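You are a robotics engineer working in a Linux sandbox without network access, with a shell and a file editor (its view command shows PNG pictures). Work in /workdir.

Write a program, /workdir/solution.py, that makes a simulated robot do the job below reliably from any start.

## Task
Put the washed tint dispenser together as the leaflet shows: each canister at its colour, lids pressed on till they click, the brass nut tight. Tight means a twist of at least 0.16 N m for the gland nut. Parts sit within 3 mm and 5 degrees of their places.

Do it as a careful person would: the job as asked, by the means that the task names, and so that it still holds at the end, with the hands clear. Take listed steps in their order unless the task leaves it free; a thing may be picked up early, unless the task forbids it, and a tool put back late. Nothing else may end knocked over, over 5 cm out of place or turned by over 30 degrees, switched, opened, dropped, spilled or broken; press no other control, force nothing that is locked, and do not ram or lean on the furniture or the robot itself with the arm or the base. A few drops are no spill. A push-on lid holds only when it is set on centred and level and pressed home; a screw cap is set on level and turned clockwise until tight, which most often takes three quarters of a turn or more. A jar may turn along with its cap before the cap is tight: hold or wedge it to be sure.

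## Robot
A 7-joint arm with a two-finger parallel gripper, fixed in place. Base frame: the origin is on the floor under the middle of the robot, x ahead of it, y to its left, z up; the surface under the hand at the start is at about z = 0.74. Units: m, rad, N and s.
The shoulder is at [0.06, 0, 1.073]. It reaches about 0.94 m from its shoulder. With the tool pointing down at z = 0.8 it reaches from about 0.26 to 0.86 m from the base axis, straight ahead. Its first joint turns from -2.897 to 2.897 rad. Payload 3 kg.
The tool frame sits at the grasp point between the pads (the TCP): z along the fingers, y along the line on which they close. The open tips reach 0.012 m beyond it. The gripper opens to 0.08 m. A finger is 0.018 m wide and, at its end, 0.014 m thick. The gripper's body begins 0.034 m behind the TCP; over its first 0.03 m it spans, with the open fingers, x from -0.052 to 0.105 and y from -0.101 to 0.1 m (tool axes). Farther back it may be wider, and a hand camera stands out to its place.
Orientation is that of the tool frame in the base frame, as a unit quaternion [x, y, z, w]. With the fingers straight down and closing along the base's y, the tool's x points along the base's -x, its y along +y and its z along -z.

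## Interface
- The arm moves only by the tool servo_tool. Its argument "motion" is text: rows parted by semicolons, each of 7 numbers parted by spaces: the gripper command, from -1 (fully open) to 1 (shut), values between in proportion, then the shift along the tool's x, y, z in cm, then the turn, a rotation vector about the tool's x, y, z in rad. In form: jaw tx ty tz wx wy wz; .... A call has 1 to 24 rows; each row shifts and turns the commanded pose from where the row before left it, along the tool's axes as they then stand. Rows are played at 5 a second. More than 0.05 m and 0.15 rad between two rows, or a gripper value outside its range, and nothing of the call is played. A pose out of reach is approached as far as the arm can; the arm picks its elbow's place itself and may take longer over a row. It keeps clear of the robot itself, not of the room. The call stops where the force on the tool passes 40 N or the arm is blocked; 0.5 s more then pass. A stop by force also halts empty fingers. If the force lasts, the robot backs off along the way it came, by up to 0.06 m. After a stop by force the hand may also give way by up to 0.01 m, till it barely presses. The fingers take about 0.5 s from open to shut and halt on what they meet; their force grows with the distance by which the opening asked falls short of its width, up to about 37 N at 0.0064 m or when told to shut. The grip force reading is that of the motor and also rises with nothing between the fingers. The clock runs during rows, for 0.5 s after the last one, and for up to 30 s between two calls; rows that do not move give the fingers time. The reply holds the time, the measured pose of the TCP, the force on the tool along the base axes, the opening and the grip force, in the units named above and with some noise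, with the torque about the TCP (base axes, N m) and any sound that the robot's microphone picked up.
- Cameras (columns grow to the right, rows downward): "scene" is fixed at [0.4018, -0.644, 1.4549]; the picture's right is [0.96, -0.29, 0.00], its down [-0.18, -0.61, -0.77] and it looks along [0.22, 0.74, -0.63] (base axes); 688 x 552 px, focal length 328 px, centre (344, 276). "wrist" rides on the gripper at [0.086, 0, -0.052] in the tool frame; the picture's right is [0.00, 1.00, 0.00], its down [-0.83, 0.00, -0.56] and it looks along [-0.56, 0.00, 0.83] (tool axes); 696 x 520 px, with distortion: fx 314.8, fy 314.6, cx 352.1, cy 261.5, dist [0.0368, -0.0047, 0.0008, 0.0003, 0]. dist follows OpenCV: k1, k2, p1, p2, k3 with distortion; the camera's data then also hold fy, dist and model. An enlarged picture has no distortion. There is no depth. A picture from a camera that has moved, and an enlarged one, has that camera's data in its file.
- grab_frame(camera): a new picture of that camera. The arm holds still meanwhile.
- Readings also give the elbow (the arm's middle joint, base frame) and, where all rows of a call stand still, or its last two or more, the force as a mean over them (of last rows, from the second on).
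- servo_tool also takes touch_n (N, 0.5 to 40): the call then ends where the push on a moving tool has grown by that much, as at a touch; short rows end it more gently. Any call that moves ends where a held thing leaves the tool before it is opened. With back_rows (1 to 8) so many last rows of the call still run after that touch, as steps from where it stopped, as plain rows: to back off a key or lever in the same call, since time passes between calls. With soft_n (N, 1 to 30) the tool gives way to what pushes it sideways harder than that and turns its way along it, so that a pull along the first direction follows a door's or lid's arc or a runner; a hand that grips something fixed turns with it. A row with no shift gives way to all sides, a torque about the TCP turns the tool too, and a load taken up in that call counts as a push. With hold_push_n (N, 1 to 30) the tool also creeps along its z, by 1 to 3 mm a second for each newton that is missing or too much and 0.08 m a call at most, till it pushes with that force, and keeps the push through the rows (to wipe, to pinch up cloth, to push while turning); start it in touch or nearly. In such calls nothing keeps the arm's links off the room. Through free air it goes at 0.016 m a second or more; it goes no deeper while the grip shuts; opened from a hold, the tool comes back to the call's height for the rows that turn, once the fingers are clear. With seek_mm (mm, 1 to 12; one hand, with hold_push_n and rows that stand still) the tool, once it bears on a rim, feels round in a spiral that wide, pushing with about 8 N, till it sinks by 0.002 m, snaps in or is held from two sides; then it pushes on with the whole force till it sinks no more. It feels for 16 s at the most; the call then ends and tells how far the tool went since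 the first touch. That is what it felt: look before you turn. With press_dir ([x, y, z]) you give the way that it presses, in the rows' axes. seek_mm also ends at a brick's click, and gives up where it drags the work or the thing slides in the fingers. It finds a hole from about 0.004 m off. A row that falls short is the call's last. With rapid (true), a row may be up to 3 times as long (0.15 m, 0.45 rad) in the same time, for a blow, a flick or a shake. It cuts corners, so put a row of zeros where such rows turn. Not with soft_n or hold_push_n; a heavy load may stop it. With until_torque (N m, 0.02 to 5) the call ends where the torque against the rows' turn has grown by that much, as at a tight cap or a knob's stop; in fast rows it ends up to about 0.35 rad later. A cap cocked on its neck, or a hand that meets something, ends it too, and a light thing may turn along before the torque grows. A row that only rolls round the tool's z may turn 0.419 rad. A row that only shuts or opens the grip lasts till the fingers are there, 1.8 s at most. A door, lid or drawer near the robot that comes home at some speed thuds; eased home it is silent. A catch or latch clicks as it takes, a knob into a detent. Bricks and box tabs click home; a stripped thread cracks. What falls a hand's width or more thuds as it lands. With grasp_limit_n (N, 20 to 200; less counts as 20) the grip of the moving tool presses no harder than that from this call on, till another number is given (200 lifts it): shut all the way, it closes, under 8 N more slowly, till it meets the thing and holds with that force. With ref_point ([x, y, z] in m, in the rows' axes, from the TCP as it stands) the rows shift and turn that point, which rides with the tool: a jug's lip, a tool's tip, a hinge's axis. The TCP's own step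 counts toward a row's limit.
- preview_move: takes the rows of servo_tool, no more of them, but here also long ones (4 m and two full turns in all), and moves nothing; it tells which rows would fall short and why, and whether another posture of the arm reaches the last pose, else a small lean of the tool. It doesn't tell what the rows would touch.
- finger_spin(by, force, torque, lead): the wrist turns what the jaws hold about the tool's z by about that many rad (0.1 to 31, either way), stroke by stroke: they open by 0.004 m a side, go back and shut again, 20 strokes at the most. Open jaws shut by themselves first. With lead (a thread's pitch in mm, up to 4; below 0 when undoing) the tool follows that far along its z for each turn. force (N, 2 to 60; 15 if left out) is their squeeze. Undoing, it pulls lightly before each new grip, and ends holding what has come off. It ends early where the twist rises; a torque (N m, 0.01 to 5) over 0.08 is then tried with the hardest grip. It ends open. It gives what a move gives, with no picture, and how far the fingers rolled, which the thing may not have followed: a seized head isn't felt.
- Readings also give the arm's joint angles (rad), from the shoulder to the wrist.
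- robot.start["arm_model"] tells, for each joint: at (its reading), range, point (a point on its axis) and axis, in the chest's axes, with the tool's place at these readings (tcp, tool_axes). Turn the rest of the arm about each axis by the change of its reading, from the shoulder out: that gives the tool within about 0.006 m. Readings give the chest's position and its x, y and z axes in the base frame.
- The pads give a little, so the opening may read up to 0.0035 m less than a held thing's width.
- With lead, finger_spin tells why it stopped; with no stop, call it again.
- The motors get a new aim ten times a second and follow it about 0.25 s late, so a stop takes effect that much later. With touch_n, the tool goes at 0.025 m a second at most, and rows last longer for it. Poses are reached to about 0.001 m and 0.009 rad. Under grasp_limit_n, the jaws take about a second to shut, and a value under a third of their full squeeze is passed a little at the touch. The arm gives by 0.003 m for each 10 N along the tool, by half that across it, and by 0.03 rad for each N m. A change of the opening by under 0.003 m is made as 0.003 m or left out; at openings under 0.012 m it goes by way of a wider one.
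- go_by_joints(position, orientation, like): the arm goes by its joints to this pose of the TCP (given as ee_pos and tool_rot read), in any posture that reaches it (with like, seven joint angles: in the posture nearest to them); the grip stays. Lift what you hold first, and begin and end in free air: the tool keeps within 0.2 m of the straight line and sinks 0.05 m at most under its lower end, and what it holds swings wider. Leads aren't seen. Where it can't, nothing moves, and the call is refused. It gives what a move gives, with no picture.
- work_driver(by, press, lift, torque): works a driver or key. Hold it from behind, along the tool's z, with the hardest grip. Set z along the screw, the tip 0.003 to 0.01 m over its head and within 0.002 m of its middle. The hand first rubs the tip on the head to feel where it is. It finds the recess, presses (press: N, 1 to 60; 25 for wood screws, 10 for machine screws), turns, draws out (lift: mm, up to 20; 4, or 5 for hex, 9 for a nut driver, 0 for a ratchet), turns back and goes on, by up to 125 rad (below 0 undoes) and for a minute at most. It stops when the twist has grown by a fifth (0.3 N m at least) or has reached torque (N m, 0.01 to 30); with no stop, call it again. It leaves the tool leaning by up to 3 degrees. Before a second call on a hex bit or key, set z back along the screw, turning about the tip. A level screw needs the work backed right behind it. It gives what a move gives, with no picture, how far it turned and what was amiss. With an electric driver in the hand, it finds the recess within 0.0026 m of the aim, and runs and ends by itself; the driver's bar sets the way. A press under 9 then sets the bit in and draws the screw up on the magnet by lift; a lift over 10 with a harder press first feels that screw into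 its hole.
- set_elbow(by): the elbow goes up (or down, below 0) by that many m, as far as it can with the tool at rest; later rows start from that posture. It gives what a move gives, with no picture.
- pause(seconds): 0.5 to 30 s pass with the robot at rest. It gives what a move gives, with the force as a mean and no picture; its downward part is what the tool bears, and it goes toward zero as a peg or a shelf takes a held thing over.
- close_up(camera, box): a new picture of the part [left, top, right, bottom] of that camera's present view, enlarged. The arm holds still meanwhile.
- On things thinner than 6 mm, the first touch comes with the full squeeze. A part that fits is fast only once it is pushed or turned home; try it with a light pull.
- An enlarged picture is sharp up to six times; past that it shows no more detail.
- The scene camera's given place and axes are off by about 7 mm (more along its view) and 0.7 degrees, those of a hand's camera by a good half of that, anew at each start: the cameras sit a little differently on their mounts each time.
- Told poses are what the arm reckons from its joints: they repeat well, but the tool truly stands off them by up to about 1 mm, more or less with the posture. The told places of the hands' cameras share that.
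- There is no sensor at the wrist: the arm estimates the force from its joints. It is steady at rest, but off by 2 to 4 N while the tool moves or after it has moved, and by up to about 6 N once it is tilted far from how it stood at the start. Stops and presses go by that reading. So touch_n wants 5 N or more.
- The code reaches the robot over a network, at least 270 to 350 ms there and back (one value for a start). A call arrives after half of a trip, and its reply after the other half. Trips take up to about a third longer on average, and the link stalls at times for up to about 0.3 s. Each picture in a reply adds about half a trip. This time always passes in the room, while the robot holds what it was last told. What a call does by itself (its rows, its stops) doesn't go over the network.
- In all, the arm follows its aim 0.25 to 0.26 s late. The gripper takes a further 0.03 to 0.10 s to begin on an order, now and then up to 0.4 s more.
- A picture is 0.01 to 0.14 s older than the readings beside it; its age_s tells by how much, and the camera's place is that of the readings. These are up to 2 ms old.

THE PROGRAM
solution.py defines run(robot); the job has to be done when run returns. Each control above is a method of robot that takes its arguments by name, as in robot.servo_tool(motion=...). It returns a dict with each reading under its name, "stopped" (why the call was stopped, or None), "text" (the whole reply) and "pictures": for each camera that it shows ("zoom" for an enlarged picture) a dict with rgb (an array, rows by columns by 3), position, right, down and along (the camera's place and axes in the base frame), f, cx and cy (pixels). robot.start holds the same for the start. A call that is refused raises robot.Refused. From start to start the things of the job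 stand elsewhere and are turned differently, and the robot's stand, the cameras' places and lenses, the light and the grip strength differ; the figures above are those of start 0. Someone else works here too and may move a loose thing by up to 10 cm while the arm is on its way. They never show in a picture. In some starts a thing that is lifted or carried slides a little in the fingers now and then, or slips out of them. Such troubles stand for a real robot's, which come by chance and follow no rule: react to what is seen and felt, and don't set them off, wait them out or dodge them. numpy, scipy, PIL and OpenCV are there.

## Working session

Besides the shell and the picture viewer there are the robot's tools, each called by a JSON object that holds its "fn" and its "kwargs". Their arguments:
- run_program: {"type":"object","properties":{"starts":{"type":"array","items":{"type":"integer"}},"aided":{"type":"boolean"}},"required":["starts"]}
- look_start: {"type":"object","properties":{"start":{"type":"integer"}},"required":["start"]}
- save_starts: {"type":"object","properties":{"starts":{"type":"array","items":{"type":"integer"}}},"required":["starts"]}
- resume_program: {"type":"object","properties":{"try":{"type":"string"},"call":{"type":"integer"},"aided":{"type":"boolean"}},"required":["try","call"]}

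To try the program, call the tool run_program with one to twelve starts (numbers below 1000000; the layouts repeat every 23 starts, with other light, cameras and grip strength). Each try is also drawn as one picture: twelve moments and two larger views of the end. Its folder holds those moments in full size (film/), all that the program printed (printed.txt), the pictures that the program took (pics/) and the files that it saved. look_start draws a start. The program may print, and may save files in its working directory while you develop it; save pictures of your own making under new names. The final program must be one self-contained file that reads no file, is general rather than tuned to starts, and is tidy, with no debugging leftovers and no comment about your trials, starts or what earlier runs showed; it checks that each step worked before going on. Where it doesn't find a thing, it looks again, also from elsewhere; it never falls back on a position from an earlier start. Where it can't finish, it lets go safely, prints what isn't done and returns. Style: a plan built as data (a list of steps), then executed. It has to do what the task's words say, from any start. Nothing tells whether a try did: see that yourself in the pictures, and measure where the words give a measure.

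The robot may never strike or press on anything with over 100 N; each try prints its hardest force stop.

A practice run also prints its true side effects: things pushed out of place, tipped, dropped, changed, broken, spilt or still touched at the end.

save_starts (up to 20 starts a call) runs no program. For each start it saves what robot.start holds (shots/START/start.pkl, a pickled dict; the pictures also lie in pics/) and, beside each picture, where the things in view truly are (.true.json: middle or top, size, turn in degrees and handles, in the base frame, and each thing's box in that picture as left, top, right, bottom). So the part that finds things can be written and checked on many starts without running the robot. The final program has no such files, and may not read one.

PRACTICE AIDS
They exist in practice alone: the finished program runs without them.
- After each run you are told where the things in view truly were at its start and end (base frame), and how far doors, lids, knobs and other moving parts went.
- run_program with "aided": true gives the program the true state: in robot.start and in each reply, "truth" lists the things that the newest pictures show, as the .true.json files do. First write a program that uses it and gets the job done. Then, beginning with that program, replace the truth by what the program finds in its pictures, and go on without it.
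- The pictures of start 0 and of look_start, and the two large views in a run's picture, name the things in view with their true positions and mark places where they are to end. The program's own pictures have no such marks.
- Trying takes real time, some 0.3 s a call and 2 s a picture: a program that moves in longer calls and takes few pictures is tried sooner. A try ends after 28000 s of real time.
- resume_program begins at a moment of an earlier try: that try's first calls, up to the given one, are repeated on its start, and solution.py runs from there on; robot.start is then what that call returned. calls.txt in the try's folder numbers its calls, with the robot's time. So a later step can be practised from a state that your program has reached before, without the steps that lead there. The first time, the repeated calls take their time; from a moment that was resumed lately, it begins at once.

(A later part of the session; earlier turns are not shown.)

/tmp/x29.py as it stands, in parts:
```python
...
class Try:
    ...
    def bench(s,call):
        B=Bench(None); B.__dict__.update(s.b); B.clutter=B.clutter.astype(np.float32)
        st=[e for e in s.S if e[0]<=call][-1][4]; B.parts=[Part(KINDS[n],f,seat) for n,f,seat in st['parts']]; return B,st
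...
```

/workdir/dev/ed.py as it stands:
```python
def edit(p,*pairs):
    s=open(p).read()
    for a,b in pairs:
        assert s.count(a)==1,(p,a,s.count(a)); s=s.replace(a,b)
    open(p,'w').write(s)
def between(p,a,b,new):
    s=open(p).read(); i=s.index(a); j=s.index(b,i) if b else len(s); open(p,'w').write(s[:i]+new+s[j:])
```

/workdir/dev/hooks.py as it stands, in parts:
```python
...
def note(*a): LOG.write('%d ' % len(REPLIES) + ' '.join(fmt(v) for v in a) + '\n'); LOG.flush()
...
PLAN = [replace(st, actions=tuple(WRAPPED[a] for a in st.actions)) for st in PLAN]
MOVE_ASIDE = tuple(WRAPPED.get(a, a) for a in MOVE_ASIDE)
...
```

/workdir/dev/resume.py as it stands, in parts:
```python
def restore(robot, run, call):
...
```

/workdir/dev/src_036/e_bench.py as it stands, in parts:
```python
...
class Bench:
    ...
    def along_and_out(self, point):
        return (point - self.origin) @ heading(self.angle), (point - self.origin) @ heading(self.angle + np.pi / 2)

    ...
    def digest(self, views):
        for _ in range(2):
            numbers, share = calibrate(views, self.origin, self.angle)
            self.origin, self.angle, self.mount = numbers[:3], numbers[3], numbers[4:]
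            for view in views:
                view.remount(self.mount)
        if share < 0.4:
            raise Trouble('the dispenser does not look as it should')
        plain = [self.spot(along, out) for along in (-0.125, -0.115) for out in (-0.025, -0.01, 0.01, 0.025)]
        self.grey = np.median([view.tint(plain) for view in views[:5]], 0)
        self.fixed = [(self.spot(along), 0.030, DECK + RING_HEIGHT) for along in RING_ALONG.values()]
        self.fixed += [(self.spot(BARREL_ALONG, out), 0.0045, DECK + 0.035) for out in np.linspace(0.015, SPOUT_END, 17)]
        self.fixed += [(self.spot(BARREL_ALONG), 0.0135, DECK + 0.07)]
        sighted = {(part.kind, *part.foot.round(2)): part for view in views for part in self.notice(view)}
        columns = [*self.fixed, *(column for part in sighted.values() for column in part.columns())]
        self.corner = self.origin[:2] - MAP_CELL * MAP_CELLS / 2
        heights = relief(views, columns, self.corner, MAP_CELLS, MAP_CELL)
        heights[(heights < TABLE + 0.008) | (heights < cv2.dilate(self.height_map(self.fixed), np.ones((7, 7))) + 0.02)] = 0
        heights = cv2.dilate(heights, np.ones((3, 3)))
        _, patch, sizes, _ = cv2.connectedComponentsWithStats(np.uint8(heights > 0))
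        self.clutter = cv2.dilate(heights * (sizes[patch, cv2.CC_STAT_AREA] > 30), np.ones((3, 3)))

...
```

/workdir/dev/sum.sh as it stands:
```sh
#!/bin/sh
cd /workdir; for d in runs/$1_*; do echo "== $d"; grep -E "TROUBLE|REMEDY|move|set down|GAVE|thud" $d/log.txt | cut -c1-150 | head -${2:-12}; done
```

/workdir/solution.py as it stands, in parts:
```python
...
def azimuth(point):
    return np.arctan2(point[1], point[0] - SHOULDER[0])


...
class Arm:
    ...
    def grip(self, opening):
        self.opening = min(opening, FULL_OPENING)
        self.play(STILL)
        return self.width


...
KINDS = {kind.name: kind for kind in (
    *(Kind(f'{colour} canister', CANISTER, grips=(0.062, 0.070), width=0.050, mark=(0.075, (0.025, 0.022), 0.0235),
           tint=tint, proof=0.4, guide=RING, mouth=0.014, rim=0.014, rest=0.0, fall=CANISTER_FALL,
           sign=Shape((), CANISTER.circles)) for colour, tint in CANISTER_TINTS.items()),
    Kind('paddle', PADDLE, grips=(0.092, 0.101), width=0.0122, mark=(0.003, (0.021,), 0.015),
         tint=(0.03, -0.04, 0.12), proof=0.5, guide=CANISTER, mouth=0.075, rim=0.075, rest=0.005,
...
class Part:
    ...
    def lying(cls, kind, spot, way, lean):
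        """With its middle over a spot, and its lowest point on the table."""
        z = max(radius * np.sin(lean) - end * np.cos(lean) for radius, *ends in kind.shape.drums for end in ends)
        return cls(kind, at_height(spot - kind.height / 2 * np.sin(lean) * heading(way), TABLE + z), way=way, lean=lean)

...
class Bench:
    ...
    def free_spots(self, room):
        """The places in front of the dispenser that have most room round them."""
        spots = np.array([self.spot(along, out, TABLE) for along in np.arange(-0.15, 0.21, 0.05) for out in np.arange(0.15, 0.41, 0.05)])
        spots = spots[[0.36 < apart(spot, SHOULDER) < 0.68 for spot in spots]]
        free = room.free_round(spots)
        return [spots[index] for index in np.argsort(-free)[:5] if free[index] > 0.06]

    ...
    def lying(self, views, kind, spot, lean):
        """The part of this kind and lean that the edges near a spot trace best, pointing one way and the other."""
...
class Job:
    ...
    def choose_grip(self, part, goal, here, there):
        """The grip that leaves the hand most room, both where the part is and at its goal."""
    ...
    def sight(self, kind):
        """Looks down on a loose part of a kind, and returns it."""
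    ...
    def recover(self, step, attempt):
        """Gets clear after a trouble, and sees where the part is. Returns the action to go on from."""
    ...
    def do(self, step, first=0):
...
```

View /tmp/a.png

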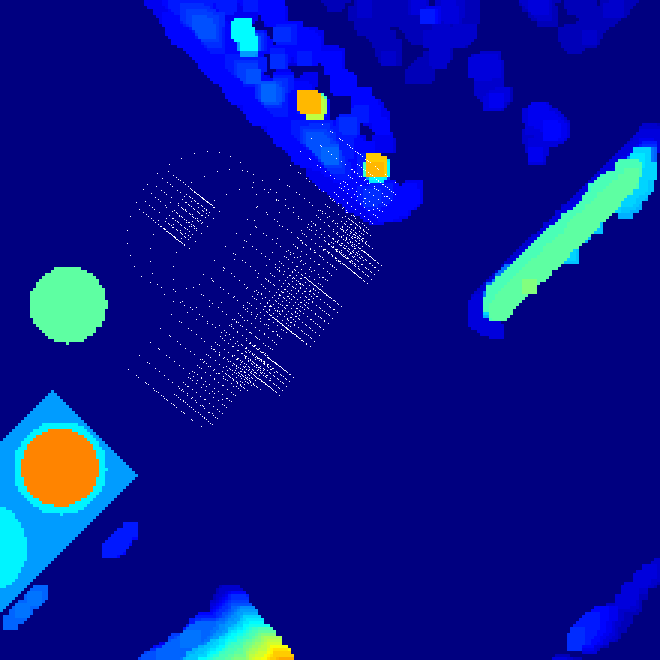

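```bash
cd /workdir && cat > dev/r4.py <<'E'
def _run(robot):
    global pinches
    job, index, first = restore(robot, '035_start17', 138)
    job.target = None; step = PLAN[index]; kind = KINDS[step.part]; real = pinches; bench = job.bench
    for h, k in [(0.0375, np.pi / 2), (0.0375, 0.3), (0.062, -0.55), (0.013, 0.0), (0.0375, np.pi / 2), (0.013, 0.55), (0.0375, -0.55)]:
        try:
            part = job.sight(kind); note('SIGHT', part.middle, part.way, part.lean)
            if not part.lean: break
            room = bench.room(part)
            pinches = lambda p, g: [(0, h, k + t) for t in (0, np.pi)]
            beds = [Part.lying(kind, s, azimuth(s) + t, 1.57) for s in bench.free_spots(room)[:2] for t in (0.5, 1.5)]
            job.part, job.grip = part, min((job.choose_grip(part, b, room, room) for b in beds), key=lambda g: g.cost)
            note('FORCED', h, k, job.grip.cost, job.grip.tilt, job.grip.opening)
            if job.grip.cost < np.inf:
                for a in MOVE_ASIDE: a(job, step)
        except Trouble as t:
            note('TROUBLE', t); job.recover(step, 2)
    pinches = real
    job.do(step)
E
cat src/*.py dev/hooks.py dev/resume.py dev/r4.py > solution.py; python -m py_compile solution.py
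```

```text
(no output)
```

{"fn": "resume_program", "kwargs": {"try": "035_start17", "call": 138}}

```text
start 17: the program ran to its end; ended at 1552 s after 649 calls; force stops 0; side effects: none; picture: runs/041_start17/film.png
truly, at the start (base frame, m): red tint canister middle [0.766, -0.05, 0.777], turned -171.0 degrees; stirring paddle middle [0.498, 0.229, 0.794], turned -145.0 degrees; yellow tint canister middle [0.828, -0.154, 0.777], turned 166.0 degrees; stirring paddle middle [0.428, 0.082, 0.794], turned 42.0 degrees; blue tint canister middle [0.629, 0.089, 0.777], turned -163.0 degrees; stirring paddle middle [0.529, 0.069, 0.794], turned -116.0 degrees; pump plunger middle [0.326, 0.042, 0.801], turned 173.0 degrees; canister lid middle [0.837, 0.061, 0.746], turned -50.0 degrees; canister lid middle [0.783, 0.286, 0.746], turned -60.0 degrees; canister lid middle [0.699, 0.171, 0.746], turned -99.0 degrees; gland nut middle [0.495, 0.14, 0.747], turned 168.0 degrees; light switch rocker middle [0.15, -0.334, 1.193], turned to 7.0 degrees (shut -7.0, open 7.0); leaflet middle [0.453, -0.19, 0.873], turned -179.0 degrees; plunger holder middle [0.326, 0.042, 0.755], turned 173.0 degrees
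truly, at the end (base frame, m): red tint canister middle [0.661, -0.015, 0.822], turned -169.0 degrees; stirring paddle middle [0.498, 0.229, 0.794], turned -145.0 degrees; yellow tint canister middle [0.586, -0.015, 0.822], turned -74.0 degrees; stirring paddle middle [0.428, 0.082, 0.794], turned 42.0 degrees; blue tint canister middle [0.629, 0.089, 0.777], turned -163.0 degrees; stirring paddle middle [0.535, 0.059, 0.794], turned -78.0 degrees; pump plunger middle [0.326, 0.042, 0.801], turned 173.0 degrees; canister lid middle [0.837, 0.061, 0.746], turned -50.0 degrees; canister lid middle [0.783, 0.286, 0.746], turned -60.0 degrees; canister lid middle [0.699, 0.171, 0.746], turned -99.0 degrees; gland nut middle [0.495, 0.14, 0.747], turned 168.0 degrees; leaflet middle [0.453, -0.19, 0.873], turned -179.0 degrees; plunger holder middle [0.326, 0.042, 0.755], turned 173.0 degrees; long post middle [0.955, -0.02, 0.811], turned -180.0 degrees; long post middle [0.955, 0.04, 0.811], turned -180.0 degrees
truly, parts that move: light switch rocker turns from -7 (shut) to 7 (open) degrees: 7 at the start, 7 to 7 on the way, 7 at the end
yellow canister (yellow seat): it slipped out of the fingers
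```

```bash
cd /workdir && grep -v stray runs/041_start17/log.txt | cut -c1-130 | head -90
```

```text
60 SIGHT [769.5 -60.0 761.4] 2.121 1.576
60 FORCED 0.0375 1.571 0.0167 0.0000 0.0800
64 locate 0.622 [-0.2 0.1 1.1] -0.0066 1.579
69 locate 0.788 [0.4 0.3 -0.1] 0.0092 1.568
72 gripped 0.0742 <0.0 -37.1 -21.9 t0.002>
80 set down [436.0 384.3 765.5] 2.296 1.570 [0.6 0.5 -1.8] [1.4, 2.3, 1.1] [0.618, 0.499, 0.157, 2.239, -0.192, 0.412, 0.208]
86 SIGHT [439.3 388.7 763.0] 2.282 1.605
86 FORCED 0.0375 0.300 0.0255 0.0000 0.0719
91 locate 0.922 [-0.9 1.4 -1.3] 0.0170 1.608
96 locate 0.903 [0.5 0.3 0.7] 0.0007 1.591
99 gripped 0.0491 <-1.8 11.2 -36.0 t1.521>
106 set down [586.0 384.1 765.5] 1.131 1.570 [0.2 0.6 -2.1] [0.8, 4.1, 2.3] [0.579, 0.768, 0.051, 1.787, -0.037, 0.567, -0.778]
170 SIGHT [587.4 385.0 759.1] 4.526 1.530
170 FORCED 0.0620 -0.550 0.0381 0.0000 0.0800
174 locate 0.684 [-0.3 0.6 1.7] 0.0015 1.536
179 locate 0.678 [-0.1 -0.6 2.8] -0.0009 1.556
182 gripped 0.0513 <12.2 32.5 -51.8 t-1.326>
189 set down [436.0 384.3 765.5] 1.296 1.570 [-1.3 -1.3 -2.8] [0.1, 3.8, 3.3] [0.775, 0.586, 0.037, 2.147, -0.044, 0.419, -3.04]
255 SIGHT [423.9 378.4 760.1] 4.149 1.572
255 FORCED 0.0130 0.0000 0.0337 0.0000 0.0640
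259 locate 0.813 [-0.2 -0.3 0.7] 0.0004 1.572
264 locate 0.913 [0.4 -0.3 1.9] 0.0002 1.562
267 gripped 0.0486 <-0.5 -0.3 -13.5 t-1.563>
268 TROUBLE it slipped out of the fingers
333 SIGHT [422.6 372.4 760.3] 4.140 1.572
333 FORCED 0.0375 1.571 0.0281 0.0000 0.0800
338 locate 0.874 [-1.1 -0.6 2.1] 0.0009 1.560
343 locate 0.767 [0.4 0.9 0.9] 0.0005 1.569
346 gripped 0.0742 <-0.6 -37.1 -22.0 t0.002>
352 HEARD thud
352 TROUBLE it slipped out of the fingers
417 SIGHT [398.4 407.0 762.8] 5.508 1.571
417 FORCED 0.0130 0.550 0.0318 0.0000 0.0800
421 locate 0.686 [0.9 -0.3 -2.2] 0.0045 1.557
426 locate 0.739 [0.4 0.3 0.0] -0.0055 1.542
429 gripped 0.0524 <-1.9 7.1 -11.0 t1.315>
431 HEARD thud
431 TROUBLE it slipped out of the fingers
496 SIGHT [380.6 362.9 760.2] 0.473 1.598
496 FORCED 0.0375 -0.550 0.0284 0.0000 0.0800
500 locate 0.917 [0.2 -0.6 1.3] -0.0085 1.607
505 locate 0.851 [-0.6 0.2 1.9] -0.0047 1.594
508 gripped 0.0491 <-8.3 -18.7 -31.4 t1.357>
515 set down [586.0 384.1 765.5] 2.131 1.570 [-0.4 -1.5 -1.4] [2.3, 2.2, 2.4] [0.559, 0.771, 0.072, 1.782, -0.066, 0.581, -0.916]
518 ===== yellow canister yellow
579 move yellow canister [586.8 385.5 759.7] 4.713 1.535 0.272 3.142 0.500 0.0620
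584 locate 0.789 [-1.1 1.8 2.1] 0.0105 1.551
589 locate 0.728 [0.4 0.1 2.5] 0.0001 1.570
592 gripped 0.0491 <0.8 0.8 -62.1 t-1.068>
595 watch 0.0491 <0.9 -0.0 -61.8 t-1.068> 0.452 <0.9 -0.0 -61.8 t-1.068>
596 HEARD thud
596 TROUBLE it slipped out of the fingers [541.1 369.9 975.7]
603 ===== yellow canister yellow
610 grip [494.1 80.6 740.5] cost 0.14 h0.070 o0.064 t0.2 turn 0.0 0.5
614 locate 0.469 [-0.4 -0.2 0.0] 0.0000 0.0000
618 locate 0.407 [1.2 -0.1 0.0] 0.0000 0.0000
621 gripped 0.0491 <0.0 0.3 -70.4 t0.203>
624 watch 0.0491 <-0.2 -0.6 -70.4 t0.169> 0.361 <-0.2 -0.6 -70.4 t0.169>
628 watch 0.0491 <-1.0 -1.8 -70.1 t0.159> 0.446 <-0.7 -1.8 -70.4 t0.159>
628 target 0.835 [0.0 -0.2 -0.1]
631 watch 0.0491 <-1.1 -1.9 -70.3 t0.155> 0.455 <-1.0 -1.9 -70.4 t0.155>
631 target 0.861 [0.0 -0.1 -0.1]
636 miss 5 [-0.0 0.3 -15.7]
638 lower False 0.0106 [-0.2 0.3 -10.6] [1.8, 0.1, 2.3]
640 REMEDY {'force': 10} 0.0105 [-0.0 0.1 -10.5] None
641 lower False 0.0101 [0.6 0.1 -10.1] [0.8, 0.2, 2.2]
642 REMEDY {'force': 10, 'seek_mm': 3} -0.0014 [1.4 -1.5 1.4] stopped in row 4: it sank and bears again, or is held from two sides
647 sits 0.967 [-0.2 0.4 -1.5]
```

```bash
cd /workdir && python - <<'E'
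import sys; sys.path.insert(0,'dev')
from ed import *
edit('src/e_bench.py',("        columns = [*self.fixed, *(column for part in sighted.values()","        note('SURVEY', share, len(self.parts), len(sighted), *(f'{p.kind.name}{np.round(self.along_and_out(p.foot), 2)}' for p in self.parts if len(self.parts) != 11))\n        columns = [*self.fixed, *(column for part in sighted.values()"))
E
sed -i 's/TROUBLE|REMEDY/SURVEY|TROUBLE|REMEDY/' dev/sum.sh; ./build.sh
```

```text
1454 solution.py
```

{"fn": "run_program", "kwargs": {"starts": [24,26,28,30,32,33]}}

```text
start 24: the program ran to its end; ended at 1086 s after 632 calls; force stops 0; side effects: none; picture: runs/042_start24/film.png
truly, at the start (base frame, m): red tint canister middle [0.551, 0.039, 0.777], turned -52.0 degrees; stirring paddle middle [0.588, -0.335, 0.794], turned -113.0 degrees; yellow tint canister middle [0.728, 0.082, 0.777], turned -104.0 degrees; stirring paddle middle [0.527, -0.257, 0.794], turned 62.0 degrees; blue tint canister middle [0.556, -0.062, 0.777], turned 73.0 degrees; stirring paddle middle [0.67, -0.43, 0.794], turned -175.0 degrees; pump plunger middle [0.757, -0.325, 0.801], turned -68.0 degrees; canister lid middle [0.48, 0.145, 0.746], turned -160.0 degrees; canister lid middle [0.45, -0.027, 0.746], turned 160.0 degrees; canister lid middle [0.442, -0.194, 0.746], turned -152.0 degrees; gland nut middle [0.601, -0.149, 0.747], turned 105.0 degrees; long post middle [0.66, 0.255, 0.811], turned -90.0 degrees; short post middle [0.54, 0.255, 0.783], turned -90.0 degrees
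truly, at the end (base frame, m): red tint canister middle [0.715, -0.038, 0.822], turned -59.0 degrees; stirring paddle middle [0.716, -0.038, 0.844], turned -83.0 degrees; yellow tint canister middle [0.716, -0.113, 0.822], turned -99.0 degrees; stirring paddle middle [0.716, -0.113, 0.844], turned 79.0 degrees; blue tint canister middle [0.716, -0.188, 0.822], turned 93.0 degrees; stirring paddle middle [0.716, -0.189, 0.844], turned -155.0 degrees; pump plunger middle [0.715, -0.262, 0.841], turned -54.0 degrees; canister lid middle [0.716, -0.188, 0.858], turned -158.0 degrees; canister lid middle [0.716, -0.113, 0.858], turned -176.0 degrees; canister lid middle [0.715, -0.038, 0.858], turned -113.0 degrees; gland nut middle [0.715, -0.262, 0.852], turned 151.0 degrees; plunger holder middle [0.757, -0.325, 0.755], turned -68.0 degrees; leaflet middle [0.925, -0.112, 0.873], turned -92.0 degrees
truly, parts that move: light switch rocker turns from -7 (shut) to 7 (open) degrees: 7 at the start, 7 to 7 on the way, 7 at the end

start 26: the program ran to its end; ended at 4639 s after 2345 calls; force stops 0; side effects: none; picture: runs/042_start26/film.png
truly, at the start (base frame, m): red tint canister middle [0.414, 0.617, 0.777], turned -34.0 degrees; stirring paddle middle [0.884, 0.361, 0.794], turned 88.0 degrees; yellow tint canister middle [0.521, 0.652, 0.777], turned -44.0 degrees; stirring paddle middle [0.649, 0.211, 0.794], turned -116.0 degrees; blue tint canister middle [0.478, 0.51, 0.777], turned -20.0 degrees; stirring paddle middle [0.54, 0.321, 0.794], turned -82.0 degrees; pump plunger middle [0.69, 0.307, 0.801], turned -32.0 degrees; canister lid middle [0.292, 0.433, 0.746], turned -133.0 degrees; canister lid middle [0.401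, 0.309, 0.746], turned -124.0 degrees; canister lid middle [0.508, 0.406, 0.746], turned 107.0 degrees; gland nut middle [0.624, 0.437, 0.747], turned 123.0 degrees
truly, at the end (base frame, m): red tint canister middle [0.603, 0.549, 0.822], turned -34.0 degrees; stirring paddle middle [0.656, 0.497, 0.844], turned 51.0 degrees; yellow tint canister middle [0.656, 0.497, 0.822], turned -36.0 degrees; stirring paddle middle [0.603, 0.549, 0.844], turned -78.0 degrees; blue tint canister middle [0.709, 0.444, 0.822], turned 1.0 degrees; stirring paddle middle [0.709, 0.444, 0.844], turned -88.0 degrees; pump plunger middle [0.762, 0.394, 0.841], turned -12.0 degrees; canister lid middle [0.709, 0.444, 0.858], turned -131.0 degrees; canister lid middle [0.656, 0.497, 0.858], turned -104.0 degrees; canister lid middle [0.603, 0.549, 0.858], turned 135.0 degrees; gland nut middle [0.764, 0.395, 0.862], turned -3.0 degrees; plunger holder middle [0.69, 0.307, 0.755], turned -32.0 degrees; leaflet middle [0.755, 0.688, 0.873], turned -37.0 degrees
paddle (red seat): it slipped out of the fingers
paddle (blue seat): it slipped out of the fingers
paddle (blue seat): it was not found
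paddle (blue seat): it was not found
paddle (blue seat): it was not found
paddle (blue seat): it was not found
lid (red seat): it would not go in
nut (barrel seat): it would not go in
nut (barrel seat): it would not go in
nut (barrel seat): it was not found
nut (barrel seat): it does not get tight
nut (barrel seat): it does not get tight
nut (barrel seat): it does not get tight
nut (barrel seat): it does not get tight
nut (barrel seat): it does not get tight
Stopped: it failed again and again. Not done: nut (barrel seat).

start 28: the program ran to its end; ended at 1290 s after 747 calls; force stops 0; side effects: none; picture: runs/042_start28/film.png
truly, at the start (base frame, m): red tint canister middle [0.691, 0.116, 0.777], turned -102.0 degrees; stirring paddle middle [0.646, -0.332, 0.794], turned -149.0 degrees; yellow tint canister middle [0.836, 0.021, 0.777], turned -21.0 degrees; stirring paddle middle [0.72, -0.283, 0.794], turned 138.0 degrees; blue tint canister middle [0.707, -0.032, 0.777], turned -79.0 degrees; stirring paddle middle [0.581, -0.189, 0.794], turned 176.0 degrees; pump plunger middle [0.845, -0.386, 0.801], turned -80.0 degrees; canister lid middle [0.512, 0.021, 0.746], turned -70.0 degrees; canister lid middle [0.517, -0.109, 0.746], turned 41.0 degrees; canister lid middle [0.671, -0.159, 0.746], turned -27.0 degrees; gland nut middle [0.558, -0.261, 0.747], turned 105.0 degrees
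truly, at the end (base frame, m): red tint canister middle [0.815, -0.088, 0.822], turned -91.0 degrees; stirring paddle middle [0.815, -0.239, 0.844], turned -136.0 degrees; yellow tint canister middle [0.816, -0.163, 0.822], turned -5.0 degrees; stirring paddle middle [0.814, -0.089, 0.844], turned 161.0 degrees; blue tint canister middle [0.815, -0.238, 0.822], turned -63.0 degrees; stirring paddle middle [0.816, -0.164, 0.844], turned -174.0 degrees; pump plunger middle [0.815, -0.312, 0.841], turned -100.0 degrees; canister lid middle [0.815, -0.238, 0.858], turned -52.0 degrees; canister lid middle [0.816, -0.163, 0.858], turned 72.0 degrees; canister lid middle [0.815, -0.088, 0.858], turned 4.0 degrees; gland nut middle [0.815, -0.312, 0.852], turned 61.0 degrees; plunger holder middle [0.845, -0.386, 0.755], turned -80.0 degrees; leaflet middle [0.995, -0.186, 0.873], turned -92.0 degrees
truly, parts that move: light switch rocker turns from -7 (shut) to 7 (open) degrees: 7 at the start, 7 to 7 on the way, 7 at the end
red canister (red seat): it is no longer where it was

start 30: the program ran to its end; ended at 1183 s after 656 calls; force stops 0; side effects: none; picture: runs/042_start30/film.png
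truly, at the start (base frame, m): red tint canister middle [0.672, 0.184, 0.777], turned 97.0 degrees; stirring paddle middle [0.62, -0.362, 0.794], turned -162.0 degrees; yellow tint canister middle [0.808, 0.143, 0.777], turned 163.0 degrees; stirring paddle middle [0.511, -0.244, 0.794], turned -81.0 degrees; blue tint canister middle [0.737, 0.064, 0.777], turned 92.0 degrees; stirring paddle middle [0.494, -0.401, 0.794], turned 165.0 degrees; pump plunger middle [0.622, -0.278, 0.801], turned -109.0 degrees; canister lid middle [0.595, 0.085, 0.746], turned 100.0 degrees; canister lid middle [0.49, 0.06, 0.746], turned -1.0 degrees; canister lid middle [0.582, -0.015, 0.746], turned -145.0 degrees; gland nut middle [0.585, -0.195, 0.747], turned -156.0 degrees; plunger holder middle [0.622, -0.278, 0.755], turned -109.0 degrees
truly, at the end (base frame, m): red tint canister middle [0.715, -0.037, 0.822], turned 78.0 degrees; stirring paddle middle [0.714, -0.038, 0.844], turned -101.0 degrees; yellow tint canister middle [0.715, -0.112, 0.822], turned -172.0 degrees; stirring paddle middle [0.714, -0.112, 0.844], turned -60.0 degrees; blue tint canister middle [0.716, -0.188, 0.822], turned 100.0 degrees; stirring paddle middle [0.715, -0.188, 0.844], turned -170.0 degrees; pump plunger middle [0.715, -0.262, 0.841], turned -96.0 degrees; canister lid middle [0.715, -0.112, 0.858], turned 111.0 degrees; canister lid middle [0.716, -0.188, 0.858], turned 13.0 degrees; canister lid middle [0.715, -0.037, 0.858], turned -132.0 degrees; gland nut middle [0.715, -0.262, 0.852], turned -178.0 degrees; plunger holder middle [0.622, -0.278, 0.755], turned -109.0 degrees; leaflet middle [0.916, -0.131, 0.873], turned -95.0 degrees
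truly, parts that move: light switch rocker turns from -7 (shut) to 7 (open) degrees: 7 at the start, 7 to 7 on the way, 7 at the end
nut (barrel seat): it would not go in
nut (barrel seat): it slipped out of the fingers

start 32: the program ran to its end; ended at 1206 s after 689 calls; force stops 0; side effects: none; picture: runs/042_start32/film.png
truly, at the start (base frame, m): red tint canister middle [0.554, 0.708, 0.777], turned -116.0 degrees; stirring paddle middle [0.825, 0.222, 0.794], turned -78.0 degrees; yellow tint canister middle [0.475, 0.655, 0.777], turned 141.0 degrees; stirring paddle middle [0.601, 0.245, 0.794], turned 147.0 degrees; blue tint canister middle [0.493, 0.552, 0.777], turned -50.0 degrees; stirring paddle middle [0.604, 0.433, 0.794], turned -133.0 degrees; pump plunger middle [0.777, 0.321, 0.801], turned -67.0 degrees; canister lid middle [0.337, 0.437, 0.746], turned -21.0 degrees; canister lid middle [0.443, 0.413, 0.746], turned 108.0 degrees; canister lid middle [0.556, 0.351, 0.746], turned 8.0 degrees; gland nut middle [0.663, 0.298, 0.747], turned -178.0 degrees
truly, at the end (base frame, m): red tint canister middle [0.604, 0.55, 0.822], turned 129.0 degrees; stirring paddle middle [0.709, 0.444, 0.844], turned -59.0 degrees; yellow tint canister middle [0.656, 0.497, 0.822], turned 147.0 degrees; stirring paddle middle [0.655, 0.496, 0.844], turned 164.0 degrees; blue tint canister middle [0.709, 0.444, 0.822], turned -7.0 degrees; stirring paddle middle [0.604, 0.551, 0.844], turned -116.0 degrees; pump plunger middle [0.761, 0.392, 0.841], turned -63.0 degrees; canister lid middle [0.709, 0.444, 0.858], turned -14.0 degrees; canister lid middle [0.656, 0.497, 0.858], turned 123.0 degrees; canister lid middle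 [0.604, 0.55, 0.858], turned 33.0 degrees; gland nut middle [0.762, 0.391, 0.852], turned -140.0 degrees; leaflet middle [0.863, 0.512, 0.873], turned -49.0 degrees; plunger holder middle [0.777, 0.321, 0.755], turned -67.0 degrees
truly, parts that move: light switch rocker turns from -7 (shut) to 7 (open) degrees: 7 at the start, 7 to 7 on the way, 7 at the end

start 33: the program ran to its end; ended at 1360 s after 762 calls; force stops 0; side effects: none; picture: runs/042_start33/film.png
truly, at the start (base frame, m): red tint canister middle [0.305, 0.527, 0.777], turned -48.0 degrees; stirring paddle middle [0.434, 0.246, 0.794], turned 22.0 degrees; yellow tint canister middle [0.442, 0.657, 0.777], turned -134.0 degrees; stirring paddle middle [0.698, 0.273, 0.794], turned 145.0 degrees; blue tint canister middle [0.384, 0.591, 0.777], turned -124.0 degrees; stirring paddle middle [0.583, 0.261, 0.794], turned 154.0 degrees; pump plunger middle [0.753, 0.397, 0.801], turned -39.0 degrees; canister lid middle [0.316, 0.661, 0.746], turned -45.0 degrees; canister lid middle [0.253, 0.458, 0.746], turned -162.0 degrees; canister lid middle [0.424, 0.496, 0.746], turned -135.0 degrees; gland nut middle [0.501, 0.332, 0.747], turned 76.0 degrees; short post middle [0.166, 0.668, 0.783], turned -45.0 degrees; long post middle [0.251, 0.753, 0.811], turned -45.0 degrees; short post middle [0.209, 0.711, 0.783], turned -45.0 degrees; long post middle [0.293, 0.795, 0.811], turned -45.0 degrees
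truly, at the end (base frame, m): red tint canister middle [0.497, 0.585, 0.822], turned -60.0 degrees; stirring paddle middle [0.55, 0.531, 0.844], turned 37.0 degrees; yellow tint canister middle [0.55, 0.532, 0.822], turned 150.0 degrees; stirring paddle middle [0.604, 0.479, 0.844], turned 163.0 degrees; blue tint canister middle [0.603, 0.479, 0.822], turned -151.0 degrees; stirring paddle middle [0.497, 0.585, 0.844], turned -176.0 degrees; pump plunger middle [0.656, 0.426, 0.841], turned -35.0 degrees; canister lid middle [0.55, 0.532, 0.858], turned -86.0 degrees; canister lid middle [0.603, 0.479, 0.858], turned -165.0 degrees; canister lid middle [0.497, 0.585, 0.858], turned -114.0 degrees; gland nut middle [0.655, 0.426, 0.852], turned 107.0 degrees; plunger holder middle [0.753, 0.397, 0.755], turned -39.0 degrees; leaflet middle [0.651, 0.694, 0.873], turned -39.0 degrees
truly, parts that move: light switch rocker turns from -7 (shut) to 7 (open) degrees: 7 at the start, 7 to 7 on the way, 7 at the end
yellow canister (yellow seat): it slipped out of the fingers
```

```bash
cd /workdir && dev/sum.sh 042
```

```text
== runs/042_start24
75 SURVEY 0.801 11 12
503 REMEDY {'force': 10, 'twist': 0.25} 0.0236 [-0.5 0.8 -23.6] None
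== runs/042_start26
72 SURVEY 0.777 11 11
204 TROUBLE it slipped out of the fingers [539.2 320.5 929.5]
363 move paddle [565.4 395.8 751.4] 1.483 1.721 0.143 0.0000 0.1000 0.0860
382 set down [549.9 249.5 754.0] 0.971 1.720 [0.2 -0.6 -1.5] [-0.6, -0.7, 1.4] [0.475, 0.63, 0.023, 2.129, 0.096, 0.297, -0.571]
388 move paddle [546.3 252.4 753.9] 0.944 1.705 0.228 0 -0.800 0.0720
410 set down [549.9 178.8 794.5] 0.0000 0.0000 [0.4 -0.6 -0.4] [0.8, -2.9, 3.0] [0.209, 0.445, -0.068, 2.306, 1.587, 0.874, -2.641]
432 HEARD thud
432 TROUBLE it slipped out of the fingers [606.4 270.6 1005.7]
507 TROUBLE it was not found [405.3 780.4 1070.5]
585 TROUBLE it was not found [405.7 780.2 1070.1]
662 TROUBLE it was not found [406.0 779.2 1070.1]
740 TROUBLE it was not found [405.4 779.3 1070.4]
== runs/042_start28
71 SURVEY 0.758 12 14 lid[0.05 0.3 ] lid[0.18 0.3 ] nut[-0.1   0.26] paddle[-0.03  0.23] paddle[-0.17  0.17] plunger[-0.22 -0.03] paddle[-0.12  0.1 ] 
84 TROUBLE it is no longer where it was [690.9 116.1 840.6]
377 REMEDY {'force': 10} 0.0081 [-0.1 0.5 -75.1] None
380 REMEDY {'force': 10, 'seek_mm': 3} 0.0006 [0.6 1.7 -67.6] None
== runs/042_start30
72 SURVEY 0.773 11 15
550 REMEDY {'force': 10} 0.0045 [0.2 0.1 -70.5] None
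553 REMEDY {'force': 10, 'seek_mm': 3} 0.0046 [0.2 0.1 -70.6] None
555 REMEDY {'force': 14, 'seek_mm': 3} 0.0046 [0.2 0.2 -70.6] stopped in row 4: it sank and bears again, or is held from two sides; the commanded pose
558 REMEDY {'force': 20} 0.0046 [0.2 0.2 -70.6] None
558 TROUBLE it would not go in [715.2 -261.3 873.2]
560 TROUBLE it slipped out of the fingers [716.0 -262.3 916.5]
== runs/042_start32
73 SURVEY 0.798 11 13
519 REMEDY {'force': 10, 'twist': 0.25} 0.0187 [-0.1 -0.3 -18.7] None
522 REMEDY {'force': 10, 'twist': -0.25} 0.0164 [-0.6 -0.8 -16.4] None
524 REMEDY {'force': 14, 'seek_mm': 3} -0.0002 [-0.2 -1.0 0.2] stopped in row 4: it sank and bears again, or is held from two sides; the commanded pos
== runs/042_start33
71 SURVEY 0.706 11 11
123 TROUBLE it slipped out of the fingers [441.5 656.1 922.0]
193 move yellow canister [365.7 640.2 762.6] 3.210 1.623 0.398 0 -0.600 0.0700
215 set down [125.5 390.8 778.0] 0.0000 0.0000 [0.0 0.9 0.1] [-0.6, 0.7, 2.0] [1.154, 0.302, -0.058, 2.604, 1.494, 0.986, -2.857]
```

```bash
cd /workdir && grep -v -E "stray|stroke" runs/042_start26/log.txt | sed -n '/^432 HEARD/,$p' | grep -v -E "watch|target|locate" | cut -c1-170 | head -130
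```

```text
432 HEARD thud
432 TROUBLE it slipped out of the fingers [606.4 270.6 1005.7]
442 sits 0.218 [-0.1 0.1 -0.3]
445 sits 0.253 [0.7 -1.7 -8.0]
448 sits 0.320 [0.8 -0.9 -5.8]
452 sits 0.257 [-0.1 -0.0 -0.2]
452 ===== paddle blue
507 TROUBLE it was not found [405.3 780.4 1070.5]
520 sits 0.275 [0.9 0.9 3.3]
523 sits 0.0920 [-0.7 1.1 -0.0]
526 sits 0.188 [-0.4 0.9 -2.4]
529 sits 0.242 [-0.7 0.0 0.1]
529 ===== paddle blue
585 TROUBLE it was not found [405.7 780.2 1070.1]
598 sits 0.199 [-0.1 0.2 2.6]
601 sits 0.0372 [-0.3 0.4 -0.0]
604 sits 0.190 [0.5 -0.6 0.4]
607 sits 0.265 [-0.4 0.0 0.3]
607 ===== paddle blue
662 TROUBLE it was not found [406.0 779.2 1070.1]
675 sits 0.194 [-0.0 0.2 -0.1]
678 sits 0.211 [0.6 -1.5 -8.1]
681 sits 0.239 [0.2 -0.5 -6.4]
684 sits 0.290 [-0.7 -0.2 2.6]
684 ===== paddle blue
740 TROUBLE it was not found [405.4 779.3 1070.4]
753 sits 0.230 [0.0 -0.2 0.5]
756 sits 0.0732 [-0.6 0.9 -0.0]
759 sits 0.284 [-0.1 0.0 -6.3]
762 sits 0.281 [-0.8 -0.1 -0.0]
762 ===== paddle blue
823 move paddle [538.6 354.6 756.9] 2.029 1.626 0.397 0 -0.600 0.0720
836 gripped 0.0122 <-0.8 -1.3 -71.9 t0.988>
845 set down [479.2 108.1 794.5] 0.0000 0.0000 [0.4 0.3 -0.1] [0.8, -3.0, 1.0] [0.272, 0.363, -0.3, 2.508, 1.541, 1.073, -2.801]
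853 grip [479.0 108.2 740.5] cost 0.02 h0.092 o0.026 t0.1 turn 0.5 0.5
864 gripped 0.0125 <0.5 0.2 -92.6 t0.096>
884 miss 9 [0.8 -0.4 -76.8]
886 lower True -0.0002 [0.5 0.2 -4.8] [-1.7, -2.1, 5.2]
891 sits 0.749 [-0.5 -0.2 0.0]
893 ===== lid red
896 grip [507.6 406.9 740.5] cost 0.01 h0.016 o0.071 t0.0 turn 0.5 0.8
908 gripped 0.0557 <0.3 -0.1 -16.3 t-0.003>
928 miss 9 [0.3 0.8 -114.4]
939 miss 9 [-0.3 -0.3 -78.4]
940 lower False 0.0113 [0.0 -0.1 -78.3] [0.2, -2.1, 4.0]
942 REMEDY {'force': 10} 0.0111 [0.9 1.4 -78.1] None
943 lower False 0.0111 [0.9 1.0 -78.1] [-1.0, -1.5, 1.3]
944 REMEDY {'force': 10, 'seek_mm': 3} 0.0046 [1.8 3.1 -71.6] stopped in row 4: it sank and bears again, or is held from two sides; the commanded pose is now the measured
945 lower False 0.0045 [1.0 2.3 -71.5] [-1.8, -2.4, 1.0]
947 REMEDY {'force': 14, 'seek_mm': 3} 0.0050 [1.1 -0.1 -72.0] None
948 lower False 0.0052 [0.7 -0.1 -72.2] [-0.8, -3.2, 2.4]
949 HEARD snap
950 REMEDY {'force': 20} 0.0036 [0.4 -0.2 -70.6] None
950 TROUBLE it would not go in [603.0 552.6 872.1]
969 miss 9 [0.8 0.4 -114.3]
976 miss 6 [-0.0 0.1 -76.8]
978 lower True 0.0035 [0.3 1.1 -70.5] [-2.1, -1.0, 5.8]
980 REMEDY {'force': 10} 0.0035 [0.3 1.2 -70.5] None
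981 lower False 0.0036 [-0.1 1.5 -70.6] [-1.9, -1.3, 0.7]
983 REMEDY {'force': 10, 'seek_mm': 3} 0.0030 [-0.8 3.0 -70.0] None
984 lower False 0.0029 [-0.8 3.1 -69.9] [-1.7, -1.9, 0.7]
986 REMEDY {'force': 14, 'seek_mm': 3} 0.0034 [0.2 5.9 -70.4] None
987 lower False 0.0033 [-0.1 5.7 -70.3] [-1.4, -1.2, 1.9]
989 REMEDY {'force': 20} 0.0025 [-0.4 4.2 -69.5] None
997 sits 0.822 [-0.0 -0.7 -1.8]
999 ===== lid yellow
1002 grip [400.9 309.9 740.5] cost 0.01 h0.016 o0.071 t0.0 turn 0.5 0.9
1014 gripped 0.0554 <-0.5 -0.1 -16.2 t-0.004>
1029 miss 5 [-0.2 -0.2 -114.8]
1033 miss 3 [0.1 0.0 -77.5]
1035 lower True 0.0008 [-0.4 0.1 -67.8] [-0.4, -2.2, 4.1]
1041 press 18  [0.6 0.1 -0.1] [-2.7, -2.8, 10.3] None
1042 HEARD snap
1043 press 26 snap [1.0 -0.2 -1.3] [-2.8, -3.1, 12.2] None
1047 sits 0.792 [-0.4 1.3 -0.9]
1049 ===== lid blue
1052 grip [291.1 432.8 740.5] cost 0.02 h0.016 o0.071 t0.0 turn 0.5 1.0
1064 gripped 0.0557 <-0.6 -0.8 -15.7 t-0.003>
1079 miss 5 [0.1 0.3 -114.4]
1083 miss 3 [-0.2 0.2 -77.5]
1084 lower True 0.0007 [-0.5 0.4 -67.7] [-0.9, -2.0, 4.4]
1089 HEARD snap
1090 press 18 snap [0.3 0.8 -1.3] [-1.1, -2.3, 8.0] None
1094 sits 0.811 [0.5 0.8 -0.8]
1096 ===== plunger barrel
1099 grip [689.6 307.5 745.5] cost 0.02 h0.096 o0.026 t0.1 turn 0.5 0.5
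1110 gripped 0.0113 <0.1 0.2 -96.4 t0.095>
1124 miss 4 [0.1 0.2 -72.2]
1126 lower True 0.0001 [-0.4 -0.1 -0.1] [-0.5, -1.2, 4.2]
1131 sits 0.690 [0.6 0.4 -1.1]
1133 ===== nut barrel
1136 grip [623.4 437.3 740.5] cost 0.16 h0.017 o0.049 t0.5 turn 0.1 1.2
1148 gripped 0.0345 <0.1 -0.5 -17.3 t0.504>
1163 miss 4 [0.2 -0.1 -114.0]
1166 lower False 0.0357 [-0.2 0.0 -101.7] [1.1, -1.3, 0.2]
1168 REMEDY {'force': 10} 0.0356 [-0.6 -0.0 -101.6] None
1169 lower False 0.0354 [-0.6 -0.1 -101.4] [0.7, -2.0, -0.1]
1171 REMEDY {'force': 10, 'seek_mm': 3} 0.0355 [-2.5 -1.8 -101.5] None
1172 lower False 0.0355 [-2.2 -1.5 -101.5] [-0.2, -1.2, 0.4]
1174 REMEDY {'force': 14, 'seek_mm': 3} 0.0357 [-3.6 -0.3 -101.7] None
1175 lower False 0.0357 [-4.0 0.1 -101.7] [1.1, -0.9, -0.3]
1177 REMEDY {'force': 20} 0.0354 [-4.7 -0.1 -101.4] None
1177 TROUBLE it would not go in [765.6 394.0 904.1]
1196 miss 9 [-0.9 -0.2 -113.3]
1199 lower False 0.0354 [-0.5 -0.7 -101.4] [1.1, -0.7, 0.8]
1201 REMEDY {'force': 10} 0.0354 [-1.3 -0.8 -101.4] None
1202 lower False 0.0355 [-0.9 -0.5 -101.5] [0.8, -1.4, -0.1]
1204 REMEDY {'force': 10, 'seek_mm': 3} 0.0354 [-2.1 -1.7 -101.4] None
1205 lower False 0.0354 [-2.4 -1.9 -101.4] [1.0, -0.3, -0.7]
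1207 REMEDY {'force': 14, 'seek_mm': 3} 0.0355 [-3.6 -0.1 -101.5] None
1208 lower False 0.0352 [-4.7 0.0 -101.2] [0.9, -2.2, -0.7]
1210 REMEDY {'force': 20} 0.0355 [-5.5 0.7 -101.5] None
1210 TROUBLE it would not go in [766.6 395.1 904.0]
1218 set down [622.2 434.8 747.5] 0.0000 0.0000 [2.0 1.5 44.7] [0.2, -0.7, 0.1] [0.59, 0.806, 0.14, 1.836, 0.487, -0.073, -0.621]
1221 ===== nut barrel
1246 TROUBLE it was not found [548.0 367.3 1029.5]
1256 sits 0.231 [0.1 0.1 0.0]
1259 sits 0.204 [-0.2 0.6 0.1]
1262 sits 0.182 [0.0 0.1 0.4]
1265 sits 0.288 [0.5 0.5 2.7]
1265 ===== nut barrel
1295 grip [586.9 400.4 740.5] cost 0.02 h0.017 o0.049 t0.1 turn 0.5 1.0
1307 gripped 0.0351 <-0.1 -0.1 -16.8 t0.100>
1327 miss 9 [-0.5 -0.3 -114.2]
1332 miss 4 [0.1 0.2 -71.8]
1334 lower True 0.0027 [-0.7 0.4 -68.7] [-2.2, -0.6, 5.1]
1336 REMEDY {'force': 10} 0.0026 [-0.8 0.5 -68.6] None
1337 lower False 0.0026 [-0.8 0.6 -68.6] [-0.6, -1.3, 0.7]
1339 REMEDY {'force': 10, 'seek_mm': 3} 0.0003 [1.3 -1.4 -66.3] None
1340 swing 0.1000 -0.183 -1.283
```

```bash
cd /workdir && sed -n '/===== nut/,$p' runs/042_start30/log.txt | cut -c1-150; cat dev/show.py
```

```text
510 ===== nut barrel
513 grip [584.6 -194.3 740.5] cost 0.02 h0.017 o0.049 t0.0 turn 0.5 1.0
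517 locate 0.945 [-0.0 -0.3 0.0] 0.0000 0.0000
522 locate 0.889 [-0.4 -0.3 0.0] 0.0000 0.0000
525 gripped 0.0344 <0.4 0.3 -17.1 t-0.002>
528 watch 0.0344 <0.5 -0.6 -17.2 t-0.001> 0.971 <0.4 -0.6 -17.1 t-0.001>
532 watch 0.0344 <0.6 -0.6 -17.5 t0.000> 0.946 <0.1 -0.6 -17.1 t0.000>
532 target 0.462 [-0.2 0.1 -0.0]
535 watch 0.0340 <-1.2 -0.3 -16.8 t0.002> 0.188 <-0.9 -0.3 -17.1 t0.002>
535 target 0.599 [-0.3 0.0 -0.0]
538 miss 3 [-0.1 -0.3 -114.0]
547 miss 8 [0.2 0.1 -70.5]
548 lower False 0.0045 [0.2 0.1 -70.5] [3.2, -0.5, 0.5]
550 REMEDY {'force': 10} 0.0045 [0.2 0.1 -70.5] None
551 lower False 0.0045 [0.2 0.1 -70.5] [3.4, -0.4, 1.2]
553 REMEDY {'force': 10, 'seek_mm': 3} 0.0046 [0.2 0.1 -70.6] None
554 lower False 0.0046 [0.2 0.1 -70.6] [4.7, -3.6, -0.5]
555 REMEDY {'force': 14, 'seek_mm': 3} 0.0046 [0.2 0.2 -70.6] stopped in row 4: it sank and bears again, or is held from two sides; the commanded pose
556 lower False 0.0046 [0.2 0.1 -70.6] [2.6, -1.1, -0.5]
558 REMEDY {'force': 20} 0.0046 [0.2 0.2 -70.6] None
558 TROUBLE it would not go in [715.2 -261.3 873.2]
560 TROUBLE it slipped out of the fingers [716.0 -262.3 916.5]
572 sits 0.804 [0.8 0.2 -1.0]
572 swing 0.0000 2.892 0.992
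584 stroke 1.900 0 0.0352 41.800 [0.4 0.7 0.0] [4.1, -1.2, -0.2] [0.42, 0.04, -0.13]
589 stroke 3.800 0 0.0344 42.500 [-0.1 0.2 -1.3] [-2.7, 2.1, 0.6] [0.3, -0.06, -0.07]
594 stroke 5.700 0 0.0352 41.900 [0.5 0.5 -1.0] [1.6, 0.1, 0.4] [0.24, 0.01, -0.06]
599 stroke 7.600 0 0.0352 42.100 [-0.5 0.1 -0.3] [-0.9, -0.2, 1.5] [0.0, 0.09, -0.05]
604 stroke 9.500 0 0.0344 41.600 [-0.1 0.5 -0.8] [0.9, 0.1, -1.1] [0.08, 0.04, -0.1]
609 stroke 11.400 0 0.0352 41.600 [0.5 0.7 -0.6] [2.7, -0.8, 0.4] [0.04, 0.26, -0.28]
614 stroke 13.300 0 0.0348 42.100 [0.3 0.6 -0.1] [0.8, -2.3, 0.2] [0.34, 0.1, -0.06]
619 stroke 15.200 0 0.0344 41.700 [0.4 0.7 -0.3] [5.2, 0.3, -1.4] [0.21, 0.02, -0.19]
624 stroke 17.100 0 0.0352 41.600 [0.3 0.5 -0.4] [6.0, 1.7, 0.4] [0.05, 0.3, -0.2]
629 stroke 19.000 0 0.0344 42.600 [0.7 0.9 -0.2] [3.9, 1.9, -1.3] [0.13, -0.05, 0.05]
634 stroke 19.770 1 0.0348 42.100 [0.2 0.4 -0.4] [2.5, -1.0, -0.4] [0.43, 0.11, -0.29]
639 stroke 19.870 2 0.0344 42.100 [0.4 0.6 0.1] [0.3, -0.8, 0.9] [0.16, -0.08, -0.44]
644 stroke 19.970 3 0.0340 41.700 [0.7 0.1 -0.6] [1.4, 0.0, -0.3] [0.08, 0.11, -0.34]
649 stroke 20.070 4 0.0340 41.900 [0.4 0.3 0.6] [1.2, -2.1, -0.6] [0.36, 0.03, -0.32]
654 sits 0.869 [0.7 0.2 -0.0]
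import pickle,sys,glob
d=pickle.load(open(glob.glob('/workdir/runs/'+sys.argv[1])[0]+'/log.pkl','rb'))
for i in range(int(sys.argv[2]),min(int(sys.argv[3]),len(d['replies']))):
    n,kw,r=d['replies'][i]
    if n=='grab_frame': print(i+1,'pic'); continue
    m=kw.get('motion','').split(';'); k={a:b for a,b in kw.items() if a not in('motion','position','orientation','like')}
    print(i+1,n[:5],len(m),' '.join('%.2f'%float(v) for v in m[0].split()),k,r['ee_pos'],'F',r['force'],'w',r['gripper_width'],r['joint angles'] if len(sys.argv)>4 else '',(r['stopped'] or '')[:90])
```

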